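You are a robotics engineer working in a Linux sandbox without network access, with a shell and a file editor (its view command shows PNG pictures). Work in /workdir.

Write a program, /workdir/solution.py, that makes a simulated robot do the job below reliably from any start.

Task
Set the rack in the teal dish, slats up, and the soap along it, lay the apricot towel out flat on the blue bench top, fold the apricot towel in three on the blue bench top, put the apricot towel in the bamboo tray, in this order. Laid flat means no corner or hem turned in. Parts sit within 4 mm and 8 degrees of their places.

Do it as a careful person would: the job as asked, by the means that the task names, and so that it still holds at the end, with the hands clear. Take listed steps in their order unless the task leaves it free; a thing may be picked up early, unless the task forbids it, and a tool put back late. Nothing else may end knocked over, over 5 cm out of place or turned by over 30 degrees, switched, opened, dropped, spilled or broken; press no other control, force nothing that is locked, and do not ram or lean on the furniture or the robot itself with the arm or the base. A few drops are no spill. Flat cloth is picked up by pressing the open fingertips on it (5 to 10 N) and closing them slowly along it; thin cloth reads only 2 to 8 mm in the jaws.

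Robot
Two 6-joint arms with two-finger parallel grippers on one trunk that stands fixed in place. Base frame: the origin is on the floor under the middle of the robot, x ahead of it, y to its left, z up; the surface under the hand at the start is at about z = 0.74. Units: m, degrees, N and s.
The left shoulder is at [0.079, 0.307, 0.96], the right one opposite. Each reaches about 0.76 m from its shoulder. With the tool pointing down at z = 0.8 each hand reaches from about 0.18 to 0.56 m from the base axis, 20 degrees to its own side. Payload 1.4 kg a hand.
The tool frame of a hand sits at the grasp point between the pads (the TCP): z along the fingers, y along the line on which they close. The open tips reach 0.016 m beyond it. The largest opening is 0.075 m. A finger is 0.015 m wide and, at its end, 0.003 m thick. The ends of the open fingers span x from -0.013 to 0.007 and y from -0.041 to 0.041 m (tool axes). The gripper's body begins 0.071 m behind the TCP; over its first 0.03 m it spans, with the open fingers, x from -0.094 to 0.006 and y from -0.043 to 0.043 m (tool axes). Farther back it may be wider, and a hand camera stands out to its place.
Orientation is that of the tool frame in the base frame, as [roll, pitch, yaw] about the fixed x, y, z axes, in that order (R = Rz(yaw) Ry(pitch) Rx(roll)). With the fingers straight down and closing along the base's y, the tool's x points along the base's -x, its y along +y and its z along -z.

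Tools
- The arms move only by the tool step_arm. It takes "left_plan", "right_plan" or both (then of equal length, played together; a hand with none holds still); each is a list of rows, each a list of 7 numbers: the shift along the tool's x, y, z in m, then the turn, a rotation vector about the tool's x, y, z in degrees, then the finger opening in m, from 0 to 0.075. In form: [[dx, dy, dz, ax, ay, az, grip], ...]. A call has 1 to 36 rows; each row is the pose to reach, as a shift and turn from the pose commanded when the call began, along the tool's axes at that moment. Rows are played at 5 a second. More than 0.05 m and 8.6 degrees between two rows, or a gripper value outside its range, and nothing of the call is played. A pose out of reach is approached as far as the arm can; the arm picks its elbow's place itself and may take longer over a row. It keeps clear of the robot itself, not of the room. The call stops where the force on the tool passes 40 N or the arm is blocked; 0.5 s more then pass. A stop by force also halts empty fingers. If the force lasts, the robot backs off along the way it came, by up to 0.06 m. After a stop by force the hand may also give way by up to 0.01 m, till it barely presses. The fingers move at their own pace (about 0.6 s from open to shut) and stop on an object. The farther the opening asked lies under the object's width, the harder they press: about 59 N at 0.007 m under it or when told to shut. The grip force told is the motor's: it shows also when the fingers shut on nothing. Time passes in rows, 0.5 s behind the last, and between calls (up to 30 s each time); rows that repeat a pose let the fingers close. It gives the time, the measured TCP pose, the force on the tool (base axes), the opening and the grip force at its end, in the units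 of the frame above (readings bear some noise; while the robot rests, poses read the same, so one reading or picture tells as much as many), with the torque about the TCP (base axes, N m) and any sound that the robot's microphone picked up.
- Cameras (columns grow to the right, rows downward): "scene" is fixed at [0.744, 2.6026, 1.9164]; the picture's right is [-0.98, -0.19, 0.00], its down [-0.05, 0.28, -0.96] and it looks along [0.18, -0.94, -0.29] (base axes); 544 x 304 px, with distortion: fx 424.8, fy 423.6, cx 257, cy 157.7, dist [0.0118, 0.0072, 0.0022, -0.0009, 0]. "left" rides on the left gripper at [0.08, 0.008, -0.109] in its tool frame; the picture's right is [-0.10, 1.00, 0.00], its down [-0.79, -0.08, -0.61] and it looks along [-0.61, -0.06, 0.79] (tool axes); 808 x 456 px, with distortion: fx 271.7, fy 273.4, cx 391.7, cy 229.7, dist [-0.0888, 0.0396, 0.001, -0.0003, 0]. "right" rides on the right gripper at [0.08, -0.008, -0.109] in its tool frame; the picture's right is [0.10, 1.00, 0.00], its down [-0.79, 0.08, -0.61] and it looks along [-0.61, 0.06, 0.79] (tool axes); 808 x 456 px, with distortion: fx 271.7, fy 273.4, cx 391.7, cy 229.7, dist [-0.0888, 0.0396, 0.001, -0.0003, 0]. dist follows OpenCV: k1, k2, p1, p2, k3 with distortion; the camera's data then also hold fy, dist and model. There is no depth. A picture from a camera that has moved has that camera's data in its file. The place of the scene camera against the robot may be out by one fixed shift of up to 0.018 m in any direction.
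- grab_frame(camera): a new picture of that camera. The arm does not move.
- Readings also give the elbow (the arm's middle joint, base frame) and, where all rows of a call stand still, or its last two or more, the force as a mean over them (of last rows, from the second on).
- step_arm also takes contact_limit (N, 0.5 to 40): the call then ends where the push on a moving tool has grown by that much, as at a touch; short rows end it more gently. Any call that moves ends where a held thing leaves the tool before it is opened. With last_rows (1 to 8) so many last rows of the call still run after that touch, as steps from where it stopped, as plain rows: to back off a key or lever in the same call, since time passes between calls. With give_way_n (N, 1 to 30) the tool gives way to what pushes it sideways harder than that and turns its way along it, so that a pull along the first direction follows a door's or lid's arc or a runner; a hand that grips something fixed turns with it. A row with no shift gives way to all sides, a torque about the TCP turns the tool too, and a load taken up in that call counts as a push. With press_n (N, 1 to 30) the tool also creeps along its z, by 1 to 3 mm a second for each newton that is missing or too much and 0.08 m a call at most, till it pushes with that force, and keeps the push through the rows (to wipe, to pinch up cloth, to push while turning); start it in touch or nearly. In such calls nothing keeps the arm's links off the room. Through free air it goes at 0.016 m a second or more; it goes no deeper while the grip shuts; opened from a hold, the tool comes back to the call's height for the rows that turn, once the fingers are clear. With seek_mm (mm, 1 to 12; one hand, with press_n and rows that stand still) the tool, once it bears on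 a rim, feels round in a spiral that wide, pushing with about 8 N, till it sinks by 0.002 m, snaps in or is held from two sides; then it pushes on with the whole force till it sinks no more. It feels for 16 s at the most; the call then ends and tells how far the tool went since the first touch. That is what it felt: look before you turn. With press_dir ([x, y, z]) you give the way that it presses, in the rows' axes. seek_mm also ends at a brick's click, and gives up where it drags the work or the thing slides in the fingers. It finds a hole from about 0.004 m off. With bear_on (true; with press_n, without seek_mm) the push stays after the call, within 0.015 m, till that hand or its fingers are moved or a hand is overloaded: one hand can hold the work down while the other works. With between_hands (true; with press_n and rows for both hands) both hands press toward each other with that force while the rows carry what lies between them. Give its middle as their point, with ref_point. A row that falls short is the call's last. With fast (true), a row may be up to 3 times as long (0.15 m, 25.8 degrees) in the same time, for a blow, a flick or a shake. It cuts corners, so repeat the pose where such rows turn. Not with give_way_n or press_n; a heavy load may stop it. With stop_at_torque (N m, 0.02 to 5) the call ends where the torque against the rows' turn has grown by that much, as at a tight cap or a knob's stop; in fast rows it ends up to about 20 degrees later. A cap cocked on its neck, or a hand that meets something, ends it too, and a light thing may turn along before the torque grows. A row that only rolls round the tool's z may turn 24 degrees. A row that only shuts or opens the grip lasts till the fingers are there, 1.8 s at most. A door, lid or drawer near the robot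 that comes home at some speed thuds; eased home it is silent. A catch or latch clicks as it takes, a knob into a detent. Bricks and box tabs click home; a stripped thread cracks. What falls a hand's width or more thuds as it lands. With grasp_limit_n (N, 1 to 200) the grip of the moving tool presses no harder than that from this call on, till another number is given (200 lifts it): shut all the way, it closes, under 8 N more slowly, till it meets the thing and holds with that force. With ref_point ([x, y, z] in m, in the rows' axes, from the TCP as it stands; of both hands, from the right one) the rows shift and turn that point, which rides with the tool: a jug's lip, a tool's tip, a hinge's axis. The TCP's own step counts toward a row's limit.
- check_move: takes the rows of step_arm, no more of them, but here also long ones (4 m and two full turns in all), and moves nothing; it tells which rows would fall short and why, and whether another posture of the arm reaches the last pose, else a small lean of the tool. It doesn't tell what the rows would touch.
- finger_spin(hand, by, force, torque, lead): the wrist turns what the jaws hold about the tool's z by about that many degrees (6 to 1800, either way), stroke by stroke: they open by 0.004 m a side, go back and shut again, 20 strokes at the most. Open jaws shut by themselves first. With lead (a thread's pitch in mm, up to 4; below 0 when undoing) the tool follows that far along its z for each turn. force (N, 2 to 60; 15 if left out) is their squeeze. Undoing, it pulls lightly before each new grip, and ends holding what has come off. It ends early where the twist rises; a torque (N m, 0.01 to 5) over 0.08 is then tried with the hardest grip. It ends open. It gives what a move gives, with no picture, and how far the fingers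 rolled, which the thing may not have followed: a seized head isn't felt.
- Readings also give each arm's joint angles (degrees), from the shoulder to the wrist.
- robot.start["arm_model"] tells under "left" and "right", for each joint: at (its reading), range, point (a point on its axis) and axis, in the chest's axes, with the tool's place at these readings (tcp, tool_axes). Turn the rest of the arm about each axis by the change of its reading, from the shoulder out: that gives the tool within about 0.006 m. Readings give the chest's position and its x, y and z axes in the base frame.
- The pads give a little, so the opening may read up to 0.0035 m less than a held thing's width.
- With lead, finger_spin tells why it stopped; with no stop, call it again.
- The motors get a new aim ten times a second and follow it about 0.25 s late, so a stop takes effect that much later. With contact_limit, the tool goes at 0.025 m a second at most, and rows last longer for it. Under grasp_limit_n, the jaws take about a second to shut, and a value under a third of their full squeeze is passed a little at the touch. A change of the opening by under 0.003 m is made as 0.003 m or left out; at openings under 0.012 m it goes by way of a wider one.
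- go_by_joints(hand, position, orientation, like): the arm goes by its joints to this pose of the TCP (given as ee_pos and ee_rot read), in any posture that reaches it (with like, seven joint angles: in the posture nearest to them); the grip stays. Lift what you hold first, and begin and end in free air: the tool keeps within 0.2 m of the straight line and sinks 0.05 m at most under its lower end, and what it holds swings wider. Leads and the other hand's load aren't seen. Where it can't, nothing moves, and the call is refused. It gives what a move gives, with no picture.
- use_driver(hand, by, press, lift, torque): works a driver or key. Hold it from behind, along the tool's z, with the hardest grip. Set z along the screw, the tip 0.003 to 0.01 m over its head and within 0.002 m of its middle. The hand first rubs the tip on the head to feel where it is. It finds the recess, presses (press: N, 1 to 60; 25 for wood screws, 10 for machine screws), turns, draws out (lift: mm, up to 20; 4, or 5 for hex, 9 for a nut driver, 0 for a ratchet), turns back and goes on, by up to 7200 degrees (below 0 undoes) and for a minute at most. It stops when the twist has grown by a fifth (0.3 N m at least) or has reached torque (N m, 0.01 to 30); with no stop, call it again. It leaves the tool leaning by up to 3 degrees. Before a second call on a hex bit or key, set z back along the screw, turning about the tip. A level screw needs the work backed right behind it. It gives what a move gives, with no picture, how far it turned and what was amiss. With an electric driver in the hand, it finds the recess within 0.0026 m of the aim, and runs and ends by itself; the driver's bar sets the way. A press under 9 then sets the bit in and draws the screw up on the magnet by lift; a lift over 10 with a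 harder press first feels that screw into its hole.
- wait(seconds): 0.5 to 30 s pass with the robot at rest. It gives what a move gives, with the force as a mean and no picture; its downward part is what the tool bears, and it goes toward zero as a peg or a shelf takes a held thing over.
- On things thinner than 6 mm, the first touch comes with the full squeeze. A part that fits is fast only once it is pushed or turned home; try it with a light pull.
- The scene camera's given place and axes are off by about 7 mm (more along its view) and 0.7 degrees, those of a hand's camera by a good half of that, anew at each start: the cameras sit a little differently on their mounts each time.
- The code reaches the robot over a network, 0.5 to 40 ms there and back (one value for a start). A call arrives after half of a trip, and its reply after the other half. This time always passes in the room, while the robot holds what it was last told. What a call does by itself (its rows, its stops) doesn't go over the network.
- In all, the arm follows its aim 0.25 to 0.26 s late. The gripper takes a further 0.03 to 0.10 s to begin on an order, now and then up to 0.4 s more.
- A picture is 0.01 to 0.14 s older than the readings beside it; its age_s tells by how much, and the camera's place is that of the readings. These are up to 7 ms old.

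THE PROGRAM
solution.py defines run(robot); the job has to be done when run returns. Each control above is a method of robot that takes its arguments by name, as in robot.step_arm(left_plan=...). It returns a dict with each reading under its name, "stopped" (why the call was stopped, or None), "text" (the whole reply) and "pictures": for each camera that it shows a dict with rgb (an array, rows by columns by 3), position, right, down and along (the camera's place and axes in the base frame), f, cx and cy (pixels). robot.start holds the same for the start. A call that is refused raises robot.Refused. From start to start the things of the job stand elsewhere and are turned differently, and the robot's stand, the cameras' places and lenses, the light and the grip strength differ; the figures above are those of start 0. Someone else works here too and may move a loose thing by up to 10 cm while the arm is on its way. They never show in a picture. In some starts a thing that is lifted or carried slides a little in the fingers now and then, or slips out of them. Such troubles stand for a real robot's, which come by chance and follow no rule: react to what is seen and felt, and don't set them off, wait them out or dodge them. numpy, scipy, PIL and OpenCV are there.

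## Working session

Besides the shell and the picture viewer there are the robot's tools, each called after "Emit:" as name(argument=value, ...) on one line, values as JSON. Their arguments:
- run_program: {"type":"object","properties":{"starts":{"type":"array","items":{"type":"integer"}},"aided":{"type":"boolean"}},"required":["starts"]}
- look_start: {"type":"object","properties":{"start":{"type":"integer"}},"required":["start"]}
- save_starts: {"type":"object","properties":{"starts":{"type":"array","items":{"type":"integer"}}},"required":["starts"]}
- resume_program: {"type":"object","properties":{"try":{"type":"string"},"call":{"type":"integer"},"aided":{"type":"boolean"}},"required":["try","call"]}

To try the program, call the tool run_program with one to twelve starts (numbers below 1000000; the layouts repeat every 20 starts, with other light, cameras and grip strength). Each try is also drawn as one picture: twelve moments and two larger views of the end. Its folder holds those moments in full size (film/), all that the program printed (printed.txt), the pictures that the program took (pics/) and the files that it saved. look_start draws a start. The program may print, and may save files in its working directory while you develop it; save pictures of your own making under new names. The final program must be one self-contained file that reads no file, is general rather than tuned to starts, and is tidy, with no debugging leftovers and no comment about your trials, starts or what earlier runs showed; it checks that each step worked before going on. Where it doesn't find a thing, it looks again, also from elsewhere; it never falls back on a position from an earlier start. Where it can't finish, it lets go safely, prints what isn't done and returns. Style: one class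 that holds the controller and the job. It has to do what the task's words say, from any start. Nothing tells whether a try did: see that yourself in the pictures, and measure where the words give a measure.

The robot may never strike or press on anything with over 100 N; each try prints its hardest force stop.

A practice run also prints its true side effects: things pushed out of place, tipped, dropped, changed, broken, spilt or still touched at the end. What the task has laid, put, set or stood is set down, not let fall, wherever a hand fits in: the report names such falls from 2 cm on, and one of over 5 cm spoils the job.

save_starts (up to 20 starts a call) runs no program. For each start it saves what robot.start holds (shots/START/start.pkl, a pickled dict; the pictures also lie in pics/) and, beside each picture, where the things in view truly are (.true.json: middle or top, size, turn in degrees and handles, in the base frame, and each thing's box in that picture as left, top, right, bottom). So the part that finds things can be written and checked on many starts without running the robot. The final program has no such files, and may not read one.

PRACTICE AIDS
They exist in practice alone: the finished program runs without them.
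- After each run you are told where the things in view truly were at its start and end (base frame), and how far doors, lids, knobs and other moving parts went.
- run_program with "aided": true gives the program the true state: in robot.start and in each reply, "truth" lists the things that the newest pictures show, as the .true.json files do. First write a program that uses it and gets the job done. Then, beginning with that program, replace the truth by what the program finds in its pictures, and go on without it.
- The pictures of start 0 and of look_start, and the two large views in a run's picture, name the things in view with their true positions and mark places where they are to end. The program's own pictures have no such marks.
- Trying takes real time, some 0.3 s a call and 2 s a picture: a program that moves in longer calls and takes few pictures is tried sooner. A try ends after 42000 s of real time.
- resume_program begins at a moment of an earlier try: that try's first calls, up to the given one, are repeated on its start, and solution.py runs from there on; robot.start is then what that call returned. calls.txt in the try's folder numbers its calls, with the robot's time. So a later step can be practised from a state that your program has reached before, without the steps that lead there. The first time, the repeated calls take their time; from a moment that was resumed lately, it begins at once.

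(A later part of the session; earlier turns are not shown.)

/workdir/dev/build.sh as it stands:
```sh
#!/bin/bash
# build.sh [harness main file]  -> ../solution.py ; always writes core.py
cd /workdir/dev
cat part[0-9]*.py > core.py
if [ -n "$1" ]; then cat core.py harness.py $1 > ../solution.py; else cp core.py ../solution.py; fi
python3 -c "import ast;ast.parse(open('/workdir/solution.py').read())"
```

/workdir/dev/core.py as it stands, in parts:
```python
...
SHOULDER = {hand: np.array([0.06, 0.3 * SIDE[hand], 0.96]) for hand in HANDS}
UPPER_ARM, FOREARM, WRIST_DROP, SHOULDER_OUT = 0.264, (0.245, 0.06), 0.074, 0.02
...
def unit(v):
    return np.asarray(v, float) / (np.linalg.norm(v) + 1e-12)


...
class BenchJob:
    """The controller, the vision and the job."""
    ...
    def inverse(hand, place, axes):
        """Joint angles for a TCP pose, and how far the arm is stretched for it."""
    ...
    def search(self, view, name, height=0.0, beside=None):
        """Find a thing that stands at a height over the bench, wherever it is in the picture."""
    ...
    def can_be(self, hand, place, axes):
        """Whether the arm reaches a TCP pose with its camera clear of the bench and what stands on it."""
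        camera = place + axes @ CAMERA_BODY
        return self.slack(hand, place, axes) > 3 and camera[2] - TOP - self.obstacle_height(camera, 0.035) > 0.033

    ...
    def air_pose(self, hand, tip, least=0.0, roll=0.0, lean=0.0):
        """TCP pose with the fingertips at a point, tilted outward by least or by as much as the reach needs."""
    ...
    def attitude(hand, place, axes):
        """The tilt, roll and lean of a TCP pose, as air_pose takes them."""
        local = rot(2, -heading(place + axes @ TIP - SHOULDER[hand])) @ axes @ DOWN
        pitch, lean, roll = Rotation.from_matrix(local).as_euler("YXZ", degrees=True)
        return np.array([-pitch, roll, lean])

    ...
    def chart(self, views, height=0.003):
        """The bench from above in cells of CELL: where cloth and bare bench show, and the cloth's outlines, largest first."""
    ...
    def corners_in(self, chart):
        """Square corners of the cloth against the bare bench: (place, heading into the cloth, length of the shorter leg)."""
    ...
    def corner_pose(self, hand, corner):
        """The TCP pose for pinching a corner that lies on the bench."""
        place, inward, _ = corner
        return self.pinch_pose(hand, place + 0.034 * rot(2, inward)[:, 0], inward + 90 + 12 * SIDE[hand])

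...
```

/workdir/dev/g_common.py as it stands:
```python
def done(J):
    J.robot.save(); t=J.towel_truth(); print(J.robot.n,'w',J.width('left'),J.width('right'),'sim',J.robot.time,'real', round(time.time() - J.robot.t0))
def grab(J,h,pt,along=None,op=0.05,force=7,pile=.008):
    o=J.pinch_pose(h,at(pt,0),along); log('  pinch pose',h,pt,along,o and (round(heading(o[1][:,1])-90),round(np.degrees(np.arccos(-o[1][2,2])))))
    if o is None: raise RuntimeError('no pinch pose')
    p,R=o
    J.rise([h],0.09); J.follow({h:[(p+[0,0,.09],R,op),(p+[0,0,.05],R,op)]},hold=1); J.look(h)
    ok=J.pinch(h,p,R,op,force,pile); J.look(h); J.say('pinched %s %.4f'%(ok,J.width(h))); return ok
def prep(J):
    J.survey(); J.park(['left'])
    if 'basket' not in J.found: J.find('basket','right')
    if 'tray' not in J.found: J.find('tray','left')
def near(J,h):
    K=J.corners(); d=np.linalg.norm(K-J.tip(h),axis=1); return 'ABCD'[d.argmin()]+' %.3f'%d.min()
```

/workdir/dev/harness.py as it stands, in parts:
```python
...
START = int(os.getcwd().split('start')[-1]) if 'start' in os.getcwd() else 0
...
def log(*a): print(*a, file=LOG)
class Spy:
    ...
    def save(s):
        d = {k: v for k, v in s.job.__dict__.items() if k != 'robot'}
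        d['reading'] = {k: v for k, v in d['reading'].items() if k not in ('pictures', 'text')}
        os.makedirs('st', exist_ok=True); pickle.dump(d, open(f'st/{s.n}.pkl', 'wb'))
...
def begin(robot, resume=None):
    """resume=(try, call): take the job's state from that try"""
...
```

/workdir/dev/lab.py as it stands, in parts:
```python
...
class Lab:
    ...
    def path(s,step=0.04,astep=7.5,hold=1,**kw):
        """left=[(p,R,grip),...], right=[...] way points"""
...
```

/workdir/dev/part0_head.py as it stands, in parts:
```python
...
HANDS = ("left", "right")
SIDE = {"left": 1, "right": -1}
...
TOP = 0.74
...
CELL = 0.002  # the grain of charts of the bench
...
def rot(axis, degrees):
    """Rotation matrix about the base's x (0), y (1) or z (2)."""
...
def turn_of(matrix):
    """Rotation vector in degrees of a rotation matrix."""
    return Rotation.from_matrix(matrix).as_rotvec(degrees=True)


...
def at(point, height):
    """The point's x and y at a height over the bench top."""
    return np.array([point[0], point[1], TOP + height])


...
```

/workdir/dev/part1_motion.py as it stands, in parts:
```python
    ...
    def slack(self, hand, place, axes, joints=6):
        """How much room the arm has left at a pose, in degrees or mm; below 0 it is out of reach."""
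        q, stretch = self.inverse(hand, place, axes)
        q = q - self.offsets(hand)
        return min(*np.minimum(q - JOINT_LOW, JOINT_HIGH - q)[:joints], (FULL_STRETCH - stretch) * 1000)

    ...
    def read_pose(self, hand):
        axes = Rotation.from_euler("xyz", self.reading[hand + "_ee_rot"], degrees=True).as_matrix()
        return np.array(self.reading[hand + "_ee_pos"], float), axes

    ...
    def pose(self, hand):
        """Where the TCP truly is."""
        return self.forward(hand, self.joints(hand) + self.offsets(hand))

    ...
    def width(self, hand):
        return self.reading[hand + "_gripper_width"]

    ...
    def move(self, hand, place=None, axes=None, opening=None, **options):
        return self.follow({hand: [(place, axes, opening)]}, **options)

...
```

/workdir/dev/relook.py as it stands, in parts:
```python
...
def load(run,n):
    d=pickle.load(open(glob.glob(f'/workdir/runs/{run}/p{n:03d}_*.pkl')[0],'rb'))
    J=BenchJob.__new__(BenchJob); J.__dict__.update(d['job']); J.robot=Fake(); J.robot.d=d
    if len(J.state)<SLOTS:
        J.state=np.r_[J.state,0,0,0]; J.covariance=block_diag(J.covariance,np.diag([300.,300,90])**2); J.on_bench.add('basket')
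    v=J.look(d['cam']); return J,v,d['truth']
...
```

View /tmp/z.png

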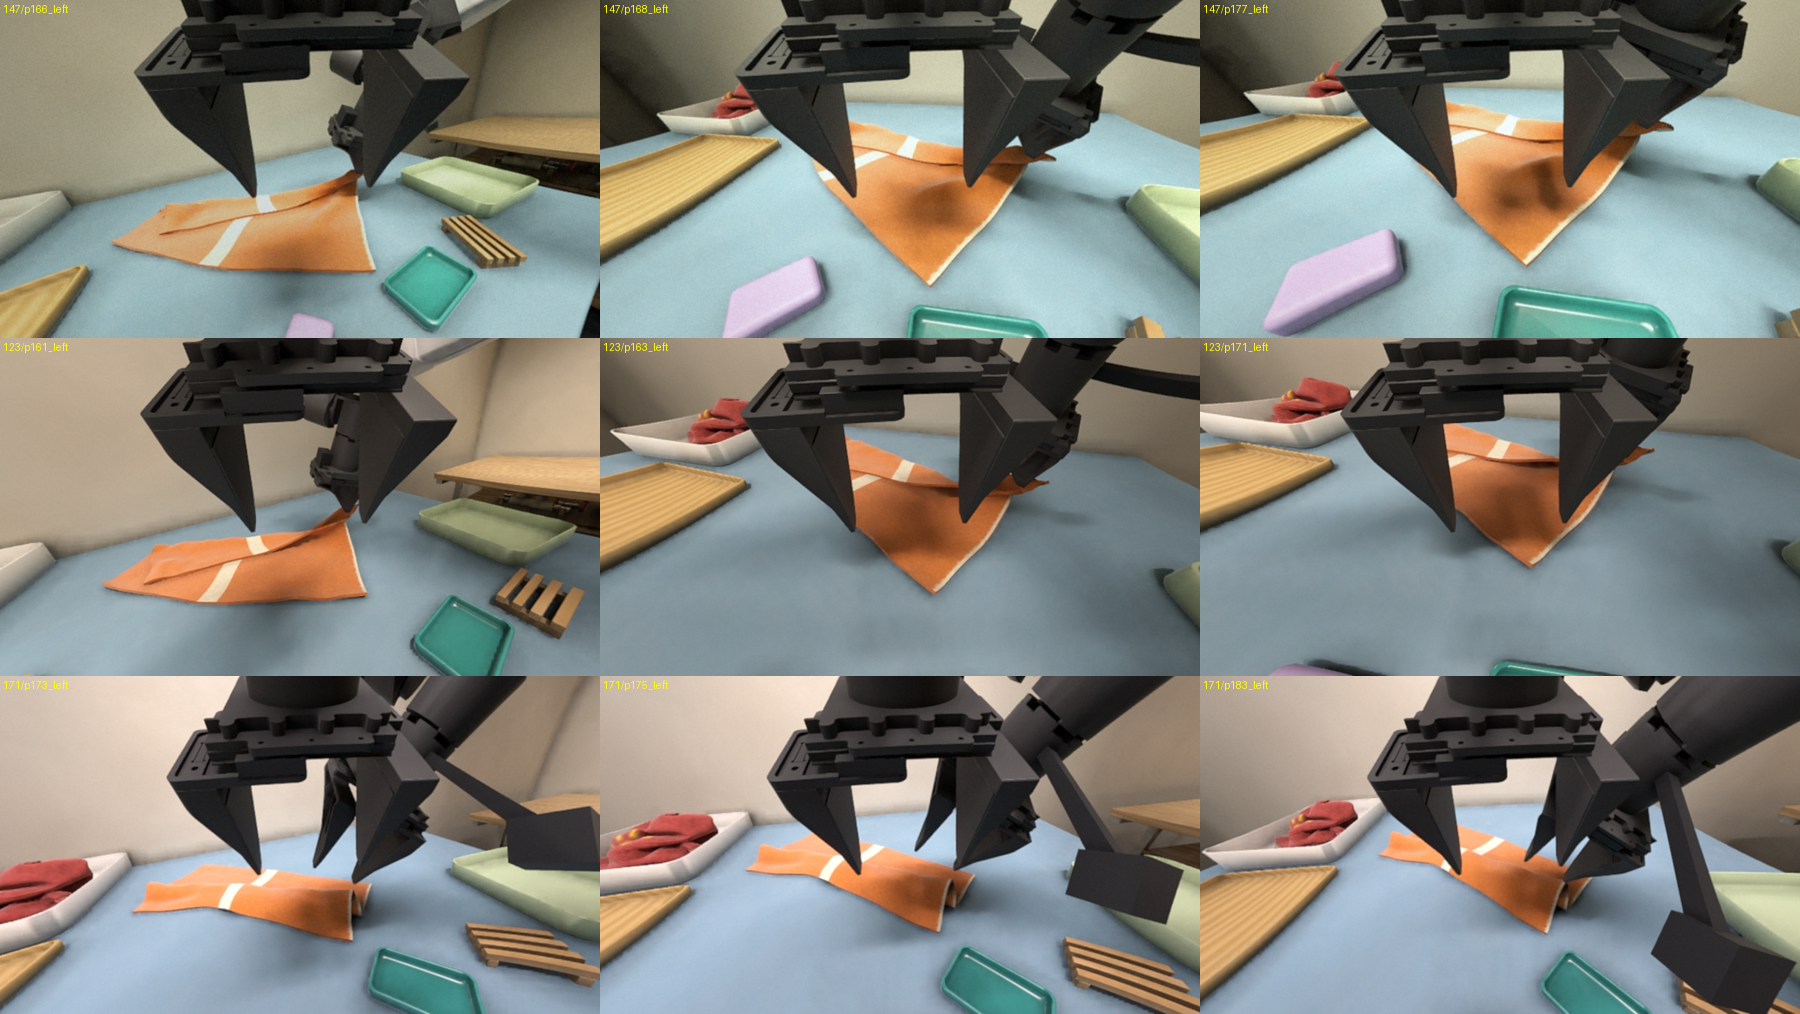

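```bash
cd /workdir/dev; cat > /tmp/m.py <<'E'
def run(robot):
    J = begin(robot); rng=np.random.default_rng(START); out=[]
    P0={h:J.read_pose(h) for h in HANDS}
    def rows(h,poses):
        p0,r0=P0[h]; return [[float(v) for v in (*(r0.T@(p-p0)),*turn_of(r0.T@r),o)] for p,r,o in poses]
    t0=time.time(); k=0
    while time.time()-t0<240 and k<400:
        mid=np.array([rng.uniform(.5,.7),rng.uniform(-.06,.1),TOP+rng.choice([.03,.06,rng.uniform(.05,.5)])])
        way=rot(2,rng.choice([90,rng.uniform(70,140)]))[:,0]+[0,0,rng.choice([0,rng.uniform(-.3,.3)])]
        att={h:(rng.choice([0,0,rng.uniform(0,70)]),rng.uniform(-95,95),rng.choice([0,0,rng.uniform(-25,25)])) for h in HANDS}
        op={h:rng.choice([0,.05]) for h in HANDS}
        S=[.5,.42]+list(np.arange(.36,.035,-.01))
        poses={h:[(*J.air_pose(h,mid+SIDE[h]*way*s/2,*att[h]),op[h]) for s in S] for h in HANDS}
        if min(J.slack(h,*p[:2]) for h in HANDS for p in poses[h][:27])<2: continue
        try: r=robot.check_move(**{h+'_plan':rows(h,poses[h]) for h in HANDS})
        except robot.Refused as e: log('refused',str(e)[:200]); k+=1; continue
        k+=1; out.append(dict(S=S,poses=poses,att=att,mid=mid,way=way,text=r['text']))
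        if k<3: print(r['text'][:700])
    pickle.dump(out,open('guard.pkl','wb')); print(k,round(time.time()-t0))
E
cat g_common.py /tmp/m.py > m.py; ./build.sh m.py
```

```text
(no output)
```

Emit:
run_program(starts=[0,1,2], aided=true)

```text
start 0: the program ran to its end; ended at 30 s after 348 calls; force stops 0; side effects: none; picture: runs/022_start0/film.png
truly, at the start (base frame, m): teal soap dish middle [0.384, -0.089, 0.748], turned 101.0 degrees; slatted soap rack middle [0.335, -0.215, 0.751], turned -17.0 degrees; lavender guest soap middle [0.389, 0.048, 0.752], turned -44.0 degrees; apricot towel middle [0.417, -0.38, 0.76], its own corners [[0.327, -0.283, 0.769], [0.322, -0.463, 0.747], [0.497, -0.479, 0.782], [0.511, -0.29, 0.747]], 31% lying open; blue bench top top [0.628, 0.07, 0.74], turned -90.0 degrees; guest tray top [0.472, 0.482, 0.745], turned -92.0 degrees; towel basket middle [0.419, -0.38, 0.757], turned -92.0 degrees; bamboo tray middle [0.472, 0.482, 0.75], turned -92.0 degrees
truly, at the end (base frame, m): teal soap dish middle [0.384, -0.089, 0.748], turned 101.0 degrees; slatted soap rack middle [0.335, -0.215, 0.751], turned -17.0 degrees; lavender guest soap middle [0.389, 0.048, 0.752], turned -44.0 degrees; apricot towel middle [0.417, -0.38, 0.76], its own corners [[0.327, -0.283, 0.769], [0.322, -0.463, 0.747], [0.497, -0.479, 0.782], [0.511, -0.29, 0.747]], 31% lying open; blue bench top top [0.628, 0.07, 0.74], turned -90.0 degrees; guest tray top [0.472, 0.482, 0.745], turned -92.0 degrees; towel basket middle [0.419, -0.38, 0.757], turned -92.0 degrees; bamboo tray middle [0.472, 0.482, 0.75], turned -92.0 degrees
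left hand would fall short: row 19 (row 19: the arm would meet the other arm; short by 0.004 m and 0.0 degrees; another posture of the arm reaches the last pose)
every row is in reach
348 241

start 1: the program ran to its end; ended at 29 s after 361 calls; force stops 0; side effects: none; picture: runs/022_start1/film.png
truly, at the start (base frame, m): teal soap dish middle [0.316, -0.018, 0.748], turned 171.0 degrees; slatted soap rack middle [0.295, -0.156, 0.751], turned -178.0 degrees; lavender guest soap middle [0.297, 0.134, 0.752], turned -1.0 degrees; apricot towel middle [0.466, -0.281, 0.76], its own corners [[0.366, -0.196, 0.769], [0.382, -0.375, 0.747], [0.558, -0.37, 0.782], [0.549, -0.18, 0.747]], 31% lying open; blue bench top top [0.578, 0.17, 0.74], turned -90.0 degrees; guest tray top [0.433, 0.551, 0.745], turned -94.0 degrees; towel basket middle [0.468, -0.281, 0.757], turned -85.0 degrees
truly, at the end (base frame, m): teal soap dish middle [0.316, -0.018, 0.748], turned 171.0 degrees; slatted soap rack middle [0.295, -0.156, 0.751], turned -178.0 degrees; lavender guest soap middle [0.297, 0.134, 0.752], turned -1.0 degrees; apricot towel middle [0.466, -0.281, 0.76], its own corners [[0.366, -0.196, 0.769], [0.382, -0.375, 0.747], [0.558, -0.37, 0.782], [0.549, -0.18, 0.747]], 31% lying open; blue bench top top [0.578, 0.17, 0.74], turned -90.0 degrees; guest tray top [0.433, 0.551, 0.745], turned -94.0 degrees; towel basket middle [0.468, -0.281, 0.757], turned -85.0 degrees
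every row is in reach
every row is in reach
361 241

start 2: the program ran to its end; ended at 30 s after 339 calls; force stops 0; side effects: none; picture: runs/022_start2/film.png
truly, at the start (base frame, m): teal soap dish middle [0.275, -0.086, 0.748], turned -85.0 degrees; slatted soap rack middle [0.271, -0.209, 0.751], turned -92.0 degrees; lavender guest soap middle [0.29, 0.054, 0.752], turned 110.0 degrees; apricot towel middle [0.328, -0.382, 0.76], its own corners [[0.225, -0.3, 0.769], [0.247, -0.479, 0.747], [0.423, -0.468, 0.782], [0.408, -0.279, 0.747]], 31% lying open; blue bench top top [0.528, 0.07, 0.74], turned -90.0 degrees; guest tray top [0.37, 0.478, 0.745], turned -85.0 degrees; towel basket middle [0.33, -0.382, 0.757], turned -83.0 degrees
truly, at the end (base frame, m): teal soap dish middle [0.275, -0.086, 0.748], turned -85.0 degrees; slatted soap rack middle [0.271, -0.209, 0.751], turned -92.0 degrees; lavender guest soap middle [0.29, 0.054, 0.752], turned 110.0 degrees; apricot towel middle [0.328, -0.382, 0.76], its own corners [[0.225, -0.3, 0.769], [0.247, -0.479, 0.747], [0.423, -0.468, 0.782], [0.408, -0.279, 0.747]], 31% lying open; blue bench top top [0.528, 0.07, 0.74], turned -90.0 degrees; guest tray top [0.37, 0.478, 0.745], turned -85.0 degrees; towel basket middle [0.33, -0.382, 0.757], turned -83.0 degrees
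every row is in reach
left hand would fall short: row 25, 26, 27 (row 25: the arm would meet the other arm; short by 0.004 m and 0.0 degrees; another posture of the arm reaches the last pose)
339 241
```

```bash
cd /workdir/dev; cat > /tmp/g1.py <<'E'
import pickle,glob,re,collections
D=[d for f in glob.glob('/workdir/runs/022_*/guard.pkl') for d in pickle.load(open(f,'rb'))]
print(len(D), collections.Counter(re.sub(r'[\d.,]+','',d['text'])[:70].replace('  ','') for d in D).most_common(8))
E
python3 /tmp/g1.py
```

```text
1048 [('every row is in reach', 872), ('left hand would fall short: row(row : the arm would meet the other a', 116), ('right hand would fall short: row(row : the arm would meet the other ', 41), ('left hand would fall short: row(row : jointat its end ( is at the ', 12), ('left hand would fall short: row (row : the arm would meet the othe', 2), ('left hand would fall short: row (row : jointat its end ( i', 1), ('right hand would fall short: row(row : jointat its end ( is at the', 1), ('right hand would fall short: row (row : the arm would meet the oth', 1)]
```

```bash
cd /workdir/dev; cat > /tmp/m.py <<'E'
def run(robot):
    J = begin(robot); rng=np.random.default_rng(START); out=[]; h='left'; o='right'
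    t0=time.time(); k=0
    while time.time()-t0<200:
        tip=np.array([rng.uniform(.52,.7),rng.uniform(-.14,-.02),TOP+rng.choice([.12,.12,rng.uniform(.12,.5)])])
        ao=(rng.choice([0,0,rng.uniform(0,70)]),rng.uniform(-95,95),rng.choice([0,0,rng.uniform(-25,25)]))
        po=J.air_pose(o,tip,*ao)
        if J.slack(o,*po)<2: continue
        J.move(o,*po,rng.choice([0,.05])); tip=J.tip(o); p0,r0=J.read_pose(h)
        for _ in range(14):
            way=rot(2,rng.choice([90,rng.uniform(60,150)]))[:,0]+[0,0,rng.choice([0,rng.uniform(-.4,.3)])]
            att=(rng.choice([0,0,rng.uniform(0,70)]),rng.uniform(-95,95),rng.choice([0,0,rng.uniform(-25,25)])); op=rng.choice([0,.05])
            S=[.5,.42]+list(np.arange(.37,.035,-.01))
            poses=[J.air_pose(h,tip+way*s,*att) for s in S]
            if min(J.slack(h,*p) for p in poses[:24])<2: continue
            try: r=robot.check_move(left_plan=[[float(v) for v in (*(r0.T@(p-p0)),*turn_of(r0.T@R),op)] for p,R in poses])
            except robot.Refused as e: log('refused',str(e)[:200]); continue
            k+=1; out.append(dict(S=S,poses=poses,op=op,att=att,ao=ao,other=J.read_pose(o),oo=J.width(o),way=way,text=r['text']))
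    pickle.dump(out,open('guard.pkl','wb')); print(k,round(time.time()-t0))
E
cat g_common.py /tmp/m.py > m.py; ./build.sh m.py
```

```text
(no output)
```

Emit:
run_program(starts=[0,1,2,3], aided=true)

```text
start 0: the program ran to its end; ended at 42 s after 199 calls; force stops 0; side effects: none; picture: runs/023_start0/film.png
truly, at the start (base frame, m): teal soap dish middle [0.384, -0.089, 0.748], turned 101.0 degrees; slatted soap rack middle [0.335, -0.215, 0.751], turned -17.0 degrees; lavender guest soap middle [0.389, 0.048, 0.752], turned -44.0 degrees; apricot towel middle [0.417, -0.38, 0.76], its own corners [[0.327, -0.283, 0.769], [0.322, -0.463, 0.747], [0.497, -0.479, 0.782], [0.511, -0.29, 0.747]], 31% lying open; blue bench top top [0.628, 0.07, 0.74], turned -90.0 degrees; guest tray top [0.472, 0.482, 0.745], turned -92.0 degrees; towel basket middle [0.419, -0.38, 0.757], turned -92.0 degrees; bamboo tray middle [0.472, 0.482, 0.75], turned -92.0 degrees
truly, at the end (base frame, m): teal soap dish middle [0.384, -0.089, 0.748], turned 101.0 degrees; slatted soap rack middle [0.335, -0.215, 0.751], turned -17.0 degrees; lavender guest soap middle [0.389, 0.048, 0.752], turned -44.0 degrees; apricot towel middle [0.417, -0.38, 0.76], its own corners [[0.327, -0.283, 0.769], [0.322, -0.463, 0.747], [0.497, -0.479, 0.782], [0.511, -0.29, 0.747]], 31% lying open; blue bench top top [0.628, 0.07, 0.74], turned -90.0 degrees; guest tray top [0.472, 0.482, 0.745], turned -92.0 degrees; bamboo tray middle [0.472, 0.482, 0.75], turned -92.0 degrees
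185 208

start 1: the program ran to its end; ended at 41 s after 159 calls; force stops 0; side effects: none; picture: runs/023_start1/film.png
truly, at the start (base frame, m): teal soap dish middle [0.316, -0.018, 0.748], turned 171.0 degrees; slatted soap rack middle [0.295, -0.156, 0.751], turned -178.0 degrees; lavender guest soap middle [0.297, 0.134, 0.752], turned -1.0 degrees; apricot towel middle [0.466, -0.281, 0.76], its own corners [[0.366, -0.196, 0.769], [0.382, -0.375, 0.747], [0.558, -0.37, 0.782], [0.549, -0.18, 0.747]], 31% lying open; blue bench top top [0.578, 0.17, 0.74], turned -90.0 degrees; guest tray top [0.433, 0.551, 0.745], turned -94.0 degrees; towel basket middle [0.468, -0.281, 0.757], turned -85.0 degrees
truly, at the end (base frame, m): teal soap dish middle [0.316, -0.018, 0.748], turned 171.0 degrees; slatted soap rack middle [0.295, -0.156, 0.751], turned -178.0 degrees; lavender guest soap middle [0.297, 0.134, 0.752], turned -1.0 degrees; apricot towel middle [0.466, -0.281, 0.76], its own corners [[0.366, -0.196, 0.769], [0.382, -0.375, 0.747], [0.558, -0.37, 0.782], [0.549, -0.18, 0.747]], 31% lying open; blue bench top top [0.578, 0.17, 0.74], turned -90.0 degrees; guest tray top [0.433, 0.551, 0.745], turned -94.0 degrees; towel basket middle [0.468, -0.281, 0.757], turned -85.0 degrees; flush valve board middle [0.588, 0.17, 0.548], turned -90.0 degrees
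148 203

start 2: the program ran to its end; ended at 38 s after 175 calls; force stops 0; side effects: none; picture: runs/023_start2/film.png
truly, at the start (base frame, m): teal soap dish middle [0.275, -0.086, 0.748], turned -85.0 degrees; slatted soap rack middle [0.271, -0.209, 0.751], turned -92.0 degrees; lavender guest soap middle [0.29, 0.054, 0.752], turned 110.0 degrees; apricot towel middle [0.328, -0.382, 0.76], its own corners [[0.225, -0.3, 0.769], [0.247, -0.479, 0.747], [0.423, -0.468, 0.782], [0.408, -0.279, 0.747]], 31% lying open; blue bench top top [0.528, 0.07, 0.74], turned -90.0 degrees; guest tray top [0.37, 0.478, 0.745], turned -85.0 degrees; towel basket middle [0.33, -0.382, 0.757], turned -83.0 degrees
truly, at the end (base frame, m): teal soap dish middle [0.275, -0.086, 0.748], turned -85.0 degrees; slatted soap rack middle [0.271, -0.209, 0.751], turned -92.0 degrees; lavender guest soap middle [0.29, 0.054, 0.752], turned 110.0 degrees; apricot towel middle [0.328, -0.382, 0.76], its own corners [[0.225, -0.3, 0.769], [0.247, -0.479, 0.747], [0.423, -0.468, 0.782], [0.408, -0.279, 0.747]], 31% lying open; blue bench top top [0.528, 0.07, 0.74], turned -90.0 degrees; guest tray top [0.37, 0.478, 0.745], turned -85.0 degrees; flush valve board middle [0.538, 0.07, 0.548], turned -90.0 degrees; towel basket middle [0.33, -0.382, 0.757], turned -83.0 degrees
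163 206

start 3: the program ran to its end; ended at 42 s after 192 calls; force stops 0; side effects: none; picture: runs/023_start3/film.png
truly, at the start (base frame, m): teal soap dish middle [0.348, -0.039, 0.748], turned 94.0 degrees; slatted soap rack middle [0.32, -0.168, 0.751], turned -91.0 degrees; lavender guest soap middle [0.328, 0.106, 0.752], turned 91.0 degrees; apricot towel middle [0.43, -0.345, 0.76], its own corners [[0.351, -0.239, 0.769], [0.327, -0.418, 0.747], [0.5, -0.452, 0.782], [0.533, -0.265, 0.747]], 31% lying open; blue bench top top [0.578, 0.12, 0.74], turned -90.0 degrees; guest tray top [0.423, 0.463, 0.745], turned -94.0 degrees; towel basket middle [0.432, -0.345, 0.757], turned -98.0 degrees; bamboo tray middle [0.423, 0.463, 0.75], turned -94.0 degrees
truly, at the end (base frame, m): teal soap dish middle [0.348, -0.039, 0.748], turned 94.0 degrees; slatted soap rack middle [0.32, -0.168, 0.751], turned -91.0 degrees; lavender guest soap middle [0.328, 0.106, 0.752], turned 91.0 degrees; apricot towel middle [0.43, -0.345, 0.76], its own corners [[0.351, -0.239, 0.769], [0.327, -0.418, 0.747], [0.5, -0.452, 0.782], [0.533, -0.265, 0.747]], 31% lying open; blue bench top top [0.578, 0.12, 0.74], turned -90.0 degrees; guest tray top [0.423, 0.463, 0.745], turned -94.0 degrees; bamboo tray middle [0.423, 0.463, 0.75], turned -94.0 degrees
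178 207
```

```bash
cd /workdir/dev; nproc; cat > guard.py <<'E'
"""Offline model of the arm-to-arm guard (spheres), fitted to check_move data."""
import pickle,glob,re,sys,numpy as np,os
from core import *
def frames(hand,place,axes):
    q=BenchJob.inverse(hand,place,axes)[0]
    A=rot(2,-SIDE[hand]*q[0]); P=SHOULDER[hand]+A[:,0]*SHOULDER_OUT; F=[]
    for angle,link in ((q[1],(0,0,UPPER_ARM)),(q[2]-90,(FOREARM[0],0,FOREARM[1])),(q[3]-90,(0,0,-WRIST_DROP))):
        A=A@rot(1,angle); P=P+A@link; F.append((P,A))
    A=A@rot(0,SIDE[hand]*(q[4]-90)); F.append((P,A)); F.append((place,axes))
    return np.array([f[0] for f in F]),np.array([f[1] for f in F])
# frame index, centre, radius
INIT=[(1,(0,0,0),.045),(1,(-.08,0,0),.04),(1,(-.16,0,0),.04),(2,(0,0,0),.04),(2,(0,0,.035),.04),(3,(-.044,0,0),.045),
      (4,(-.044,0,-.13),.045),(4,(-.044,.02,-.085),.04),(4,(-.044,-.02,-.085),.04),(4,(-.07,0,-.09),.035),(4,(-.015,0,-.04),.035),(4,(0,0,0),.025),(4,(.087,0,-.118),.04),(4,(.04,0,-.12),.025)]
IDX=np.array([i[0] for i in INIT]); X0=np.array([(*i[1],i[2]) for i in INIT])
def centres(P,A,X,side): return P[...,IDX,:]+np.einsum('...kij,kj->...ki',A[...,IDX,:,:],X[:,:3]*[1,side,1])
def gaps(FL,FR,X):
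    a=centres(*FL,X,1); b=centres(*FR,X,-1)
    return np.linalg.norm(a[...,:,None,:]-b[...,None,:,:],axis=-1)-X[:,3][:,None]-X[:,3][None]
X=np.load('/workdir/dev/guard.npy') if os.path.exists('/workdir/dev/guard.npy') else X0
def gap(L,R,who=False):
    g=gaps(frames('left',*L[:2]),frames('right',*R[:2]),X)
    return (round(g.min(),3),np.unravel_index(g.argmin(),g.shape)) if who else g.min()
if __name__=='__main__':
    from scipy.optimize import least_squares
    D=[d for f in glob.glob('/workdir/runs/023_*/guard.pkl') for d in pickle.load(open(f,'rb'))]
    L=[];R=[];K=[]
    for d in D:
        m=re.search(r'\(row (\d+): the arm would meet the other arm; short by ([\d.]+) m and ([\d.]+) deg',d['text'])
        if m and int(m.group(1))>2:
            i=int(m.group(1))-1; p,a=d['poses'][i]; s=min(.01,float(m.group(2)))
            L.append(frames('left',p+unit(d['way'])*s,a)); R.append(frames('right',*d['other'])); K.append(d['S'][i]+s)
    print(len(D),len(L),np.percentile(K,[0,10,50,90,100]))
    FL=(np.array([l[0] for l in L]),np.array([l[1] for l in L])); FR=(np.array([l[0] for l in R]),np.array([l[1] for l in R]))
    def res(x,k):
        X=x.reshape(-1,4); g=gaps(FL,FR,X).reshape(len(L),-1); m=g.min(1)
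        return np.r_[m-np.log(np.exp(-k*(g-m[:,None])).sum(1))/k,.1*(x-X0.ravel())]
    x=X0.ravel().copy()
    for k in (200,600,3000):
        x=least_squares(res,x,args=(k,),loss='soft_l1',f_scale=.004,max_nfev=30).x; r=res(x,1e5)[:len(L)]; print(k,np.percentile(r,[1,10,50,90,99]).round(4))
    X=x.reshape(-1,4); np.save('guard.npy',X); print(X.round(3))
    g=gaps(FL,FR,X).reshape(len(L),-1).argmin(1); import collections; print(collections.Counter((int(i)//len(X),int(i)%len(X)) for i in g).most_common(15))
E
python3 guard.py
```

```text
2
674 261 [0.044 0.057 0.108 0.2   0.308]
200 [-0.005  -0.002   0.0013  0.006   0.0097]
600 [-0.006  -0.0027  0.      0.0039  0.0073]
3000 [-0.0061 -0.0027 -0.0002  0.0037  0.0072]
[[-0.004 -0.038 -0.002  0.027]
 [-0.08   0.     0.     0.04 ]
 [-0.16   0.     0.     0.04 ]
 [ 0.049 -0.01   0.01   0.036]
 [-0.016  0.     0.036  0.049]
 [-0.046 -0.009 -0.004  0.023]
 [-0.048 -0.017 -0.153  0.026]
 [-0.017  0.067 -0.071  0.028]
 [-0.078 -0.041 -0.097  0.008]
 [-0.093  0.017 -0.13   0.005]
 [-0.049  0.027 -0.058  0.022]
 [-0.006 -0.001 -0.005  0.027]
 [ 0.094  0.022 -0.109  0.02 ]
 [ 0.032 -0.019 -0.11   0.01 ]]
[((3, 3), 151), ((3, 4), 17), ((3, 0), 16), ((8, 8), 8), ((11, 11), 6), ((6, 12), 6), ((8, 9), 4), ((7, 8), 4), ((8, 6), 4), ((3, 9), 3), ((6, 3), 3), ((4, 3), 3), ((8, 3), 3), ((10, 10), 2), ((12, 5), 2)]
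```

```bash
cd /workdir/dev; cat > /tmp/g2.py <<'E'
import sys,glob,re
sys.path.insert(0,'/workdir/dev')
from guard import *
np.set_printoptions(precision=3,suppress=True,linewidth=200)
def job(r,n):
    J=BenchJob.__new__(BenchJob); J.__dict__.update(pickle.load(open(f'{r}/st/{n}.pkl','rb'))); return J
for r in sorted(glob.glob('/workdir/runs/021_*')):
    last=-9
    for l in open(r+'/log.txt'):
        if 'would meet the other' in l:
            n=int(l.split()[0])
            if n-last>4:
                J=job(r,n); print(r[-3:],n,l.split()[2][:30],gap(J.read_pose('left'),J.read_pose('right'),True)[0],[int(i) for i in gap(J.read_pose('left'),J.read_pose('right'),True)[1]],*[(J.tip(h)-[0,0,TOP],J.attitude(h,*J.pose(h)).round()) for h in HANDS])
            last=n
E
python3 /tmp/g2.py | sed 's/array//g'; grep -c 'out of reach' /workdir/runs/021_*/log.txt | sed 's/.*start//' | tr '\n' ' '; grep -h 'out of reach' /workdir/runs/021_*/log.txt | grep -v 'would meet' | awk '{print $3}' | sort | uniq -c | sort -rn | head
```

```text
123 162 play_rows<hover<take_corner -0.005 [3, 0] (([0.45 , 0.027, 0.111]), ([ 9., 52.,  8.])) (([ 0.602, -0.097,  0.063]), ([20., 51.,  0.]))
147 167 play_rows<hover<take_corner -0.0 [3, 0] (([0.492, 0.029, 0.105]), ([12., 47., 12.])) (([ 0.645, -0.097,  0.064]), ([29., 51.,  0.]))
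147 174 play_rows<sweep<let_go<take_co -0.005 [3, 0] (([0.499, 0.026, 0.064]), ([12., 48., 13.])) (([ 0.644, -0.096,  0.063]), ([29., 51.,  0.]))
147 183 play_rows<sweep<let_go<take_co 0.0 [3, 4] (([0.513, 0.02 , 0.022]), ([10., 52., 12.])) (([ 0.641, -0.104,  0.057]), ([28., 52., -0.]))
169 73 play_rows<sweep<sight_corner<t 0.021 [4, 4] (([0.537, 0.015, 0.483]), ([ 88., -99.,  30.])) (([0.373, 0.03 , 0.218]), ([ 41., -33., -35.]))
170 23 play_rows<sweep<sight_corner<t 0.0 [3, 4] (([ 0.369, -0.025,  0.219]), ([41., 32., 35.])) (([ 0.53 , -0.023,  0.437]), ([82., 98., -1.]))
171 174 play_rows<hover<take_corner 0.016 [8, 3] (([0.469, 0.167, 0.157]), ([24., 11.,  3.])) (([0.531, 0.124, 0.122]), ([ 38., -59.,  -3.]))
171 181 play_rows<sweep<let_go<take_co 0.011 [8, 3] (([0.465, 0.177, 0.173]), ([23., 11.,  5.])) (([0.516, 0.137, 0.122]), ([ 38., -59.,  -1.]))
171 189 play_rows<sweep<let_go<take_co 0.009 [8, 3] (([0.469, 0.168, 0.176]), ([18., 19.,  7.])) (([0.526, 0.128, 0.122]), ([ 38., -59.,  -2.]))
120/log.txt:3 121/log.txt:1 122/log.txt:3 123/log.txt:10 144/log.txt:0 145/log.txt:2 146/log.txt:2 147/log.txt:8 168/log.txt:0 169/log.txt:2 170/log.txt:4 171/log.txt:13      16 play_rows<take_lowest<find_second_corner
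      1 play_rows<move<sight_corner
```

```bash
cd /workdir/dev; cat > /tmp/g3.py <<'E'
import sys,glob,re
sys.path.insert(0,'/workdir/dev')
from guard import *
np.set_printoptions(precision=3,suppress=True,linewidth=200)
def job(r,n):
    J=BenchJob.__new__(BenchJob); J.__dict__.update(pickle.load(open(f'/workdir/runs/{r}/st/{n}.pkl','rb'))); return J
J=job('021_start147',164); print(J.grip_turn)
for B,A in (((.484,.017),(.644,-.094)),((.455,.001),(.602,-.097)),((.56,.03),(.72,-.094)),((.484,.097),(.644,-.014)),((.56,.1),(.72,-.014))):
    L=J.corner_pose('left',(at(B,0),13,.1)); print(B,A,J.attitude('left',*L).round())
    for tilt in (0,45):
      for roll in (50,0):
        o=[]
        for lean in (-45,-30,-15,0,15,30,45):
            R=J.air_pose('right',at(A,.06),tilt,roll,lean)
            o.append('%d:%d/%d%s'%(lean,min(gap((L[0]+[0,0,u],L[1]),R) for u in (0,.05,.1))*1e3,J.attitude('right',*R)[0],'' if J.can_be('right',*R) else '!'))
        print('   ',tilt,roll,*o)
print('fold')
for x in (.5,.6,.7):
  for z in (.05,.3,.49):
    o=[]
    for rl,rr in ((0,0),(0,40),(0,75),(-30,75),(30,75),(-30,30)):
        L=J.air_pose('left',at((x,.14),z),0,rl); R=J.air_pose('right',at((x,-.06),z),0,rr); o.append('%d,%d:%d'%(rl,rr,gap(L,R)*1e3))
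    print(x,z,J.attitude('left',*L)[0].round(),J.attitude('right',*R)[0].round(),*o)
E
python3 /tmp/g3.py
```

```text
{'left': 12.068676548500235, 'right': -16.225380611957576}
(0.484, 0.017) (0.644, -0.094) [ 9. 52. 12.]
    0 50 -45:-48/52 -30:-49/39 -15:-38/32 0:0/29 15:19/29 30:50/31 45:88/38!
    0 0 -45:-48/47! -30:-41/38 -15:-12/33 0:20/32 15:60/33 30:96/38 45:106/47!
    45 50 -45:-49/52 -30:-41/44 -15:-47/44 0:-3/45 15:27/45 30:57/45 45:92/44!
    45 0 -45:-48/47! -30:-53/44! -15:-21/44 0:28/45 15:61/44 30:91/44 45:106/47!
(0.455, 0.001) (0.602, -0.097) [ 5. 60.  8.]
    0 50 -45:-61/39 -30:-61/28 -15:-50/22 0:-19/20 15:0/20 30:33/22 45:71/27
    0 0 -45:-64/36! -30:-54/28 -15:-26/24 0:4/23 15:43/24 30:80/28 45:90/36
    45 50 -45:-49/45 -30:-60/44 -15:-39/44 0:-3/45 15:26/45 30:53/45 45:84/44!
    45 0 -45:-51/45! -30:-50/44! -15:-25/44 0:10/45 15:40/44 30:71/45 45:91/45!
(0.56, 0.03) (0.72, -0.094) [26. 13.  7.]
    0 50 -45:-39/83! -30:-47/64 -15:-15/51 0:24/46 15:54/46 30:88/50! 45:125/59
    0 0 -45:-39/76! -30:-25/58 -15:16/51 0:66/49 15:99/51 30:125/58! 45:130/76!
    45 50 -45:-35/86! -30:-47/64 -15:-15/51 0:24/47 15:54/46 30:89/50! 45:125/59
    45 0 -45:-39/75! -30:-25/58 -15:16/51 0:66/49 15:99/51 30:125/58! 45:130/75!
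(0.484, 0.097) (0.644, -0.014) [ 2. 45.  2.]
    0 50 -45:-38/66! -30:-42/48 -15:-14/40 0:16/36 15:46/36 30:80/39 45:100/46
    0 0 -45:-48/57! -30:-25/46! -15:4/40 0:32/39 15:63/40 30:96/46 45:102/57
    45 50 -45:-38/66! -30:-42/48 -15:-11/44 0:34/45 15:61/45 30:88/44 45:100/46
    45 0 -45:-48/57! -30:-25/46! -15:6/44 0:34/45 15:65/44 30:96/46 45:102/57
(0.56, 0.1) (0.72, -0.014) [17. 42. 17.]
    0 50 -45:-32/83! -30:-31/83! -15:-20/62 0:16/55 15:47/54 30:81/59 45:116/74!
    0 0 -45:-37/88! -30:-21/70! -15:4/60 0:42/58 15:69/60 30:102/70! 45:119/88!
    45 50 -45:-34/87! -30:-32/84! -15:-20/62 0:16/55 15:47/54 30:81/59 45:116/74!
    45 0 -45:-31/86! -30:-21/70! -15:4/60 0:42/57 15:69/60 30:102/70! 45:118/86!
fold
0.5 0.05 -0.0 5.0 0,0:46 0,40:28 0,75:27 -30,75:3 30,75:49 -30,30:9
0.5 0.3 23.0 29.0 0,0:98 0,40:95 0,75:89 -30,75:66 30,75:112 -30,30:61
0.5 0.49 58.0 62.0 0,0:156 0,40:144 0,75:145 -30,75:118 30,75:155 -30,30:112
0.6 0.05 18.0 24.0 0,0:90 0,40:81 0,75:72 -30,75:49 30,75:95 -30,30:49
0.6 0.3 41.0 45.0 0,0:124 0,40:115 0,75:117 -30,75:84 30,75:137 -30,30:77
0.6 0.49 70.0 74.0 0,0:155 0,40:143 0,75:149 -30,75:119 30,75:154 -30,30:110
0.7 0.05 40.0 46.0 0,0:121 0,40:111 0,75:113 -30,75:79 30,75:127 -30,30:72
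0.7 0.3 59.0 63.0 0,0:144 0,40:125 0,75:132 -30,75:98 30,75:137 -30,30:90
0.7 0.49 86.0 92.0 0,0:155 0,40:144 0,75:152 -30,75:118 30,75:142 -30,30:110
```

```bash
cd /workdir/dev; for r in /workdir/runs/021_*; do grep -B1 '## again \[\]' $r/log.txt | grep look | awk -v r=${r##*start} '{printf "%s:%s ", r, $1}'; done; echo; cat relook.py | head -20; cat /tmp/t7.py | head -30
```

```text
122:68 122:140 122:165 122:168 145:67 145:70 145:139 145:142 145:188 147:98 147:101 147:132 169:68 171:115 
import pickle,glob,sys
sys.path.insert(0,'/workdir/dev')
from core import *
import overlay
np.set_printoptions(precision=1,suppress=True,linewidth=200)
class Fake:
    def grab_frame(s,camera): return {'pictures':{camera:s.d['pic']}}
def load(run,n):
    d=pickle.load(open(glob.glob(f'/workdir/runs/{run}/p{n:03d}_*.pkl')[0],'rb'))
    J=BenchJob.__new__(BenchJob); J.__dict__.update(d['job']); J.robot=Fake(); J.robot.d=d
    if len(J.state)<SLOTS:
        J.state=np.r_[J.state,0,0,0]; J.covariance=block_diag(J.covariance,np.diag([300.,300,90])**2); J.on_bench.add('basket')
    v=J.look(d['cam']); return J,v,d['truth']
def zoom(J,v,centre,items,half=110,K=4):
    u,w=J.project(v,centre)[0]; M=np.array([[K,0,-K*(u-half)+(K-1)/2],[0,K,-K*(w-half)+(K-1)/2]])
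    im=cv2.warpAffine(v.picture['rgb'],M,(2*half*K,2*half*K),flags=cv2.INTER_CUBIC)
    P=lambda pts:J.project(v,pts)@M[:,:2].T+M[:,2]
    for name,pose,rays in items:
        if pose is not None:
            h=cv2.convexHull((P(SHAPE[name]@pose[1].T+pose[0])*16).astype(np.int32)); cv2.polylines(im,[h],True,(255,255,0),1,cv2.LINE_AA,4)
from relook import *
from PIL import Image
import sys
def chartpic(c):
    im=np.zeros(c.cloth.shape+(3,),np.uint8); im[c.bare]=(70,110,170); im[c.cloth>0]=(255,140,40); return im[::-1,::-1]
if __name__=='__main__':
    ims=[]
    for a in sys.argv[1:]:
        r,ns=a.split(':'); vs=[]
        for n in ns.split(','): J,v,T=load(r,int(n)); vs.append(v)
        c=J.chart(vs); w=J.measure(c); ims.append(chartpic(c))
        print(a,w and ('%.3f %.3f %.4f %.3f'%(w.span,w.depth,w.area,w.diagonal),J.lies_flat(w),[round(float(J.distance(k,np.array(list(w.corners.values()))).min()),3) for k in STANDING]),T['apricot towel']['lies_open'])
        if '96' in r:
            for v in vs:
                p=J.project(v,np.mean(T['apricot towel']['own_corners'],0)+np.outer(np.arange(-.03,.031,.01),[0,1,0])); print((J.sample(v.relative,p[None])[0]*100).round().astype(int).tolist())
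    while len(ims)%3: ims.append(ims[0]*0)
    Image.fromarray(np.vstack([np.hstack(ims[i:i+3]) for i in range(0,len(ims),3)])).save('/tmp/z.png')
```

```bash
cd /workdir/dev; cat > /tmp/t8.py <<'E'
from relook import *
from PIL import Image,ImageDraw
import sys
ims=[]
for a in sys.argv[1:]:
    r,n=a.split(':'); J,v,T=load('021_start'+r if '_' not in r else r,int(n)); c=J.chart([v])
    im=np.zeros(c.cloth.shape+(3,),np.uint8); im[c.bare]=(70,110,170); im[c.cloth>0]=(255,140,40)
    t=J.tip(J.robot.d['cam']); i,j=((t[:2]-c.origin)/CELL).astype(int)
    im=np.pad(im,((60,60),(60,60),(0,0)))[i:i+120,j:j+120][::-1,::-1]
    A=Image.fromarray(v.picture['rgb'][::-1,::-1]).crop((200,130,600,456)).resize((294,240)); B=Image.fromarray(im).resize((240,240),0)
    C=Image.new('RGB',(534,240)); C.paste(A,(0,0)); C.paste(B,(294,0)); ImageDraw.Draw(C).text((3,3),a+' %d'%len(J.corners_in(c)),fill=(255,255,0)); ims.append(np.array(C))
while len(ims)%3: ims.append(ims[0]*0)
Image.fromarray(np.vstack([np.hstack(ims[i:i+3]) for i in range(0,len(ims),3)])).save('/tmp/z.png')
E
PYTHONPATH=$PYTHONPATH:. python3 /tmp/t8.py 122:68 122:140 122:165 145:67 145:139 145:188 147:98 147:132 169:68 171:115 122:60 144:169
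```

```text
(no output)
```

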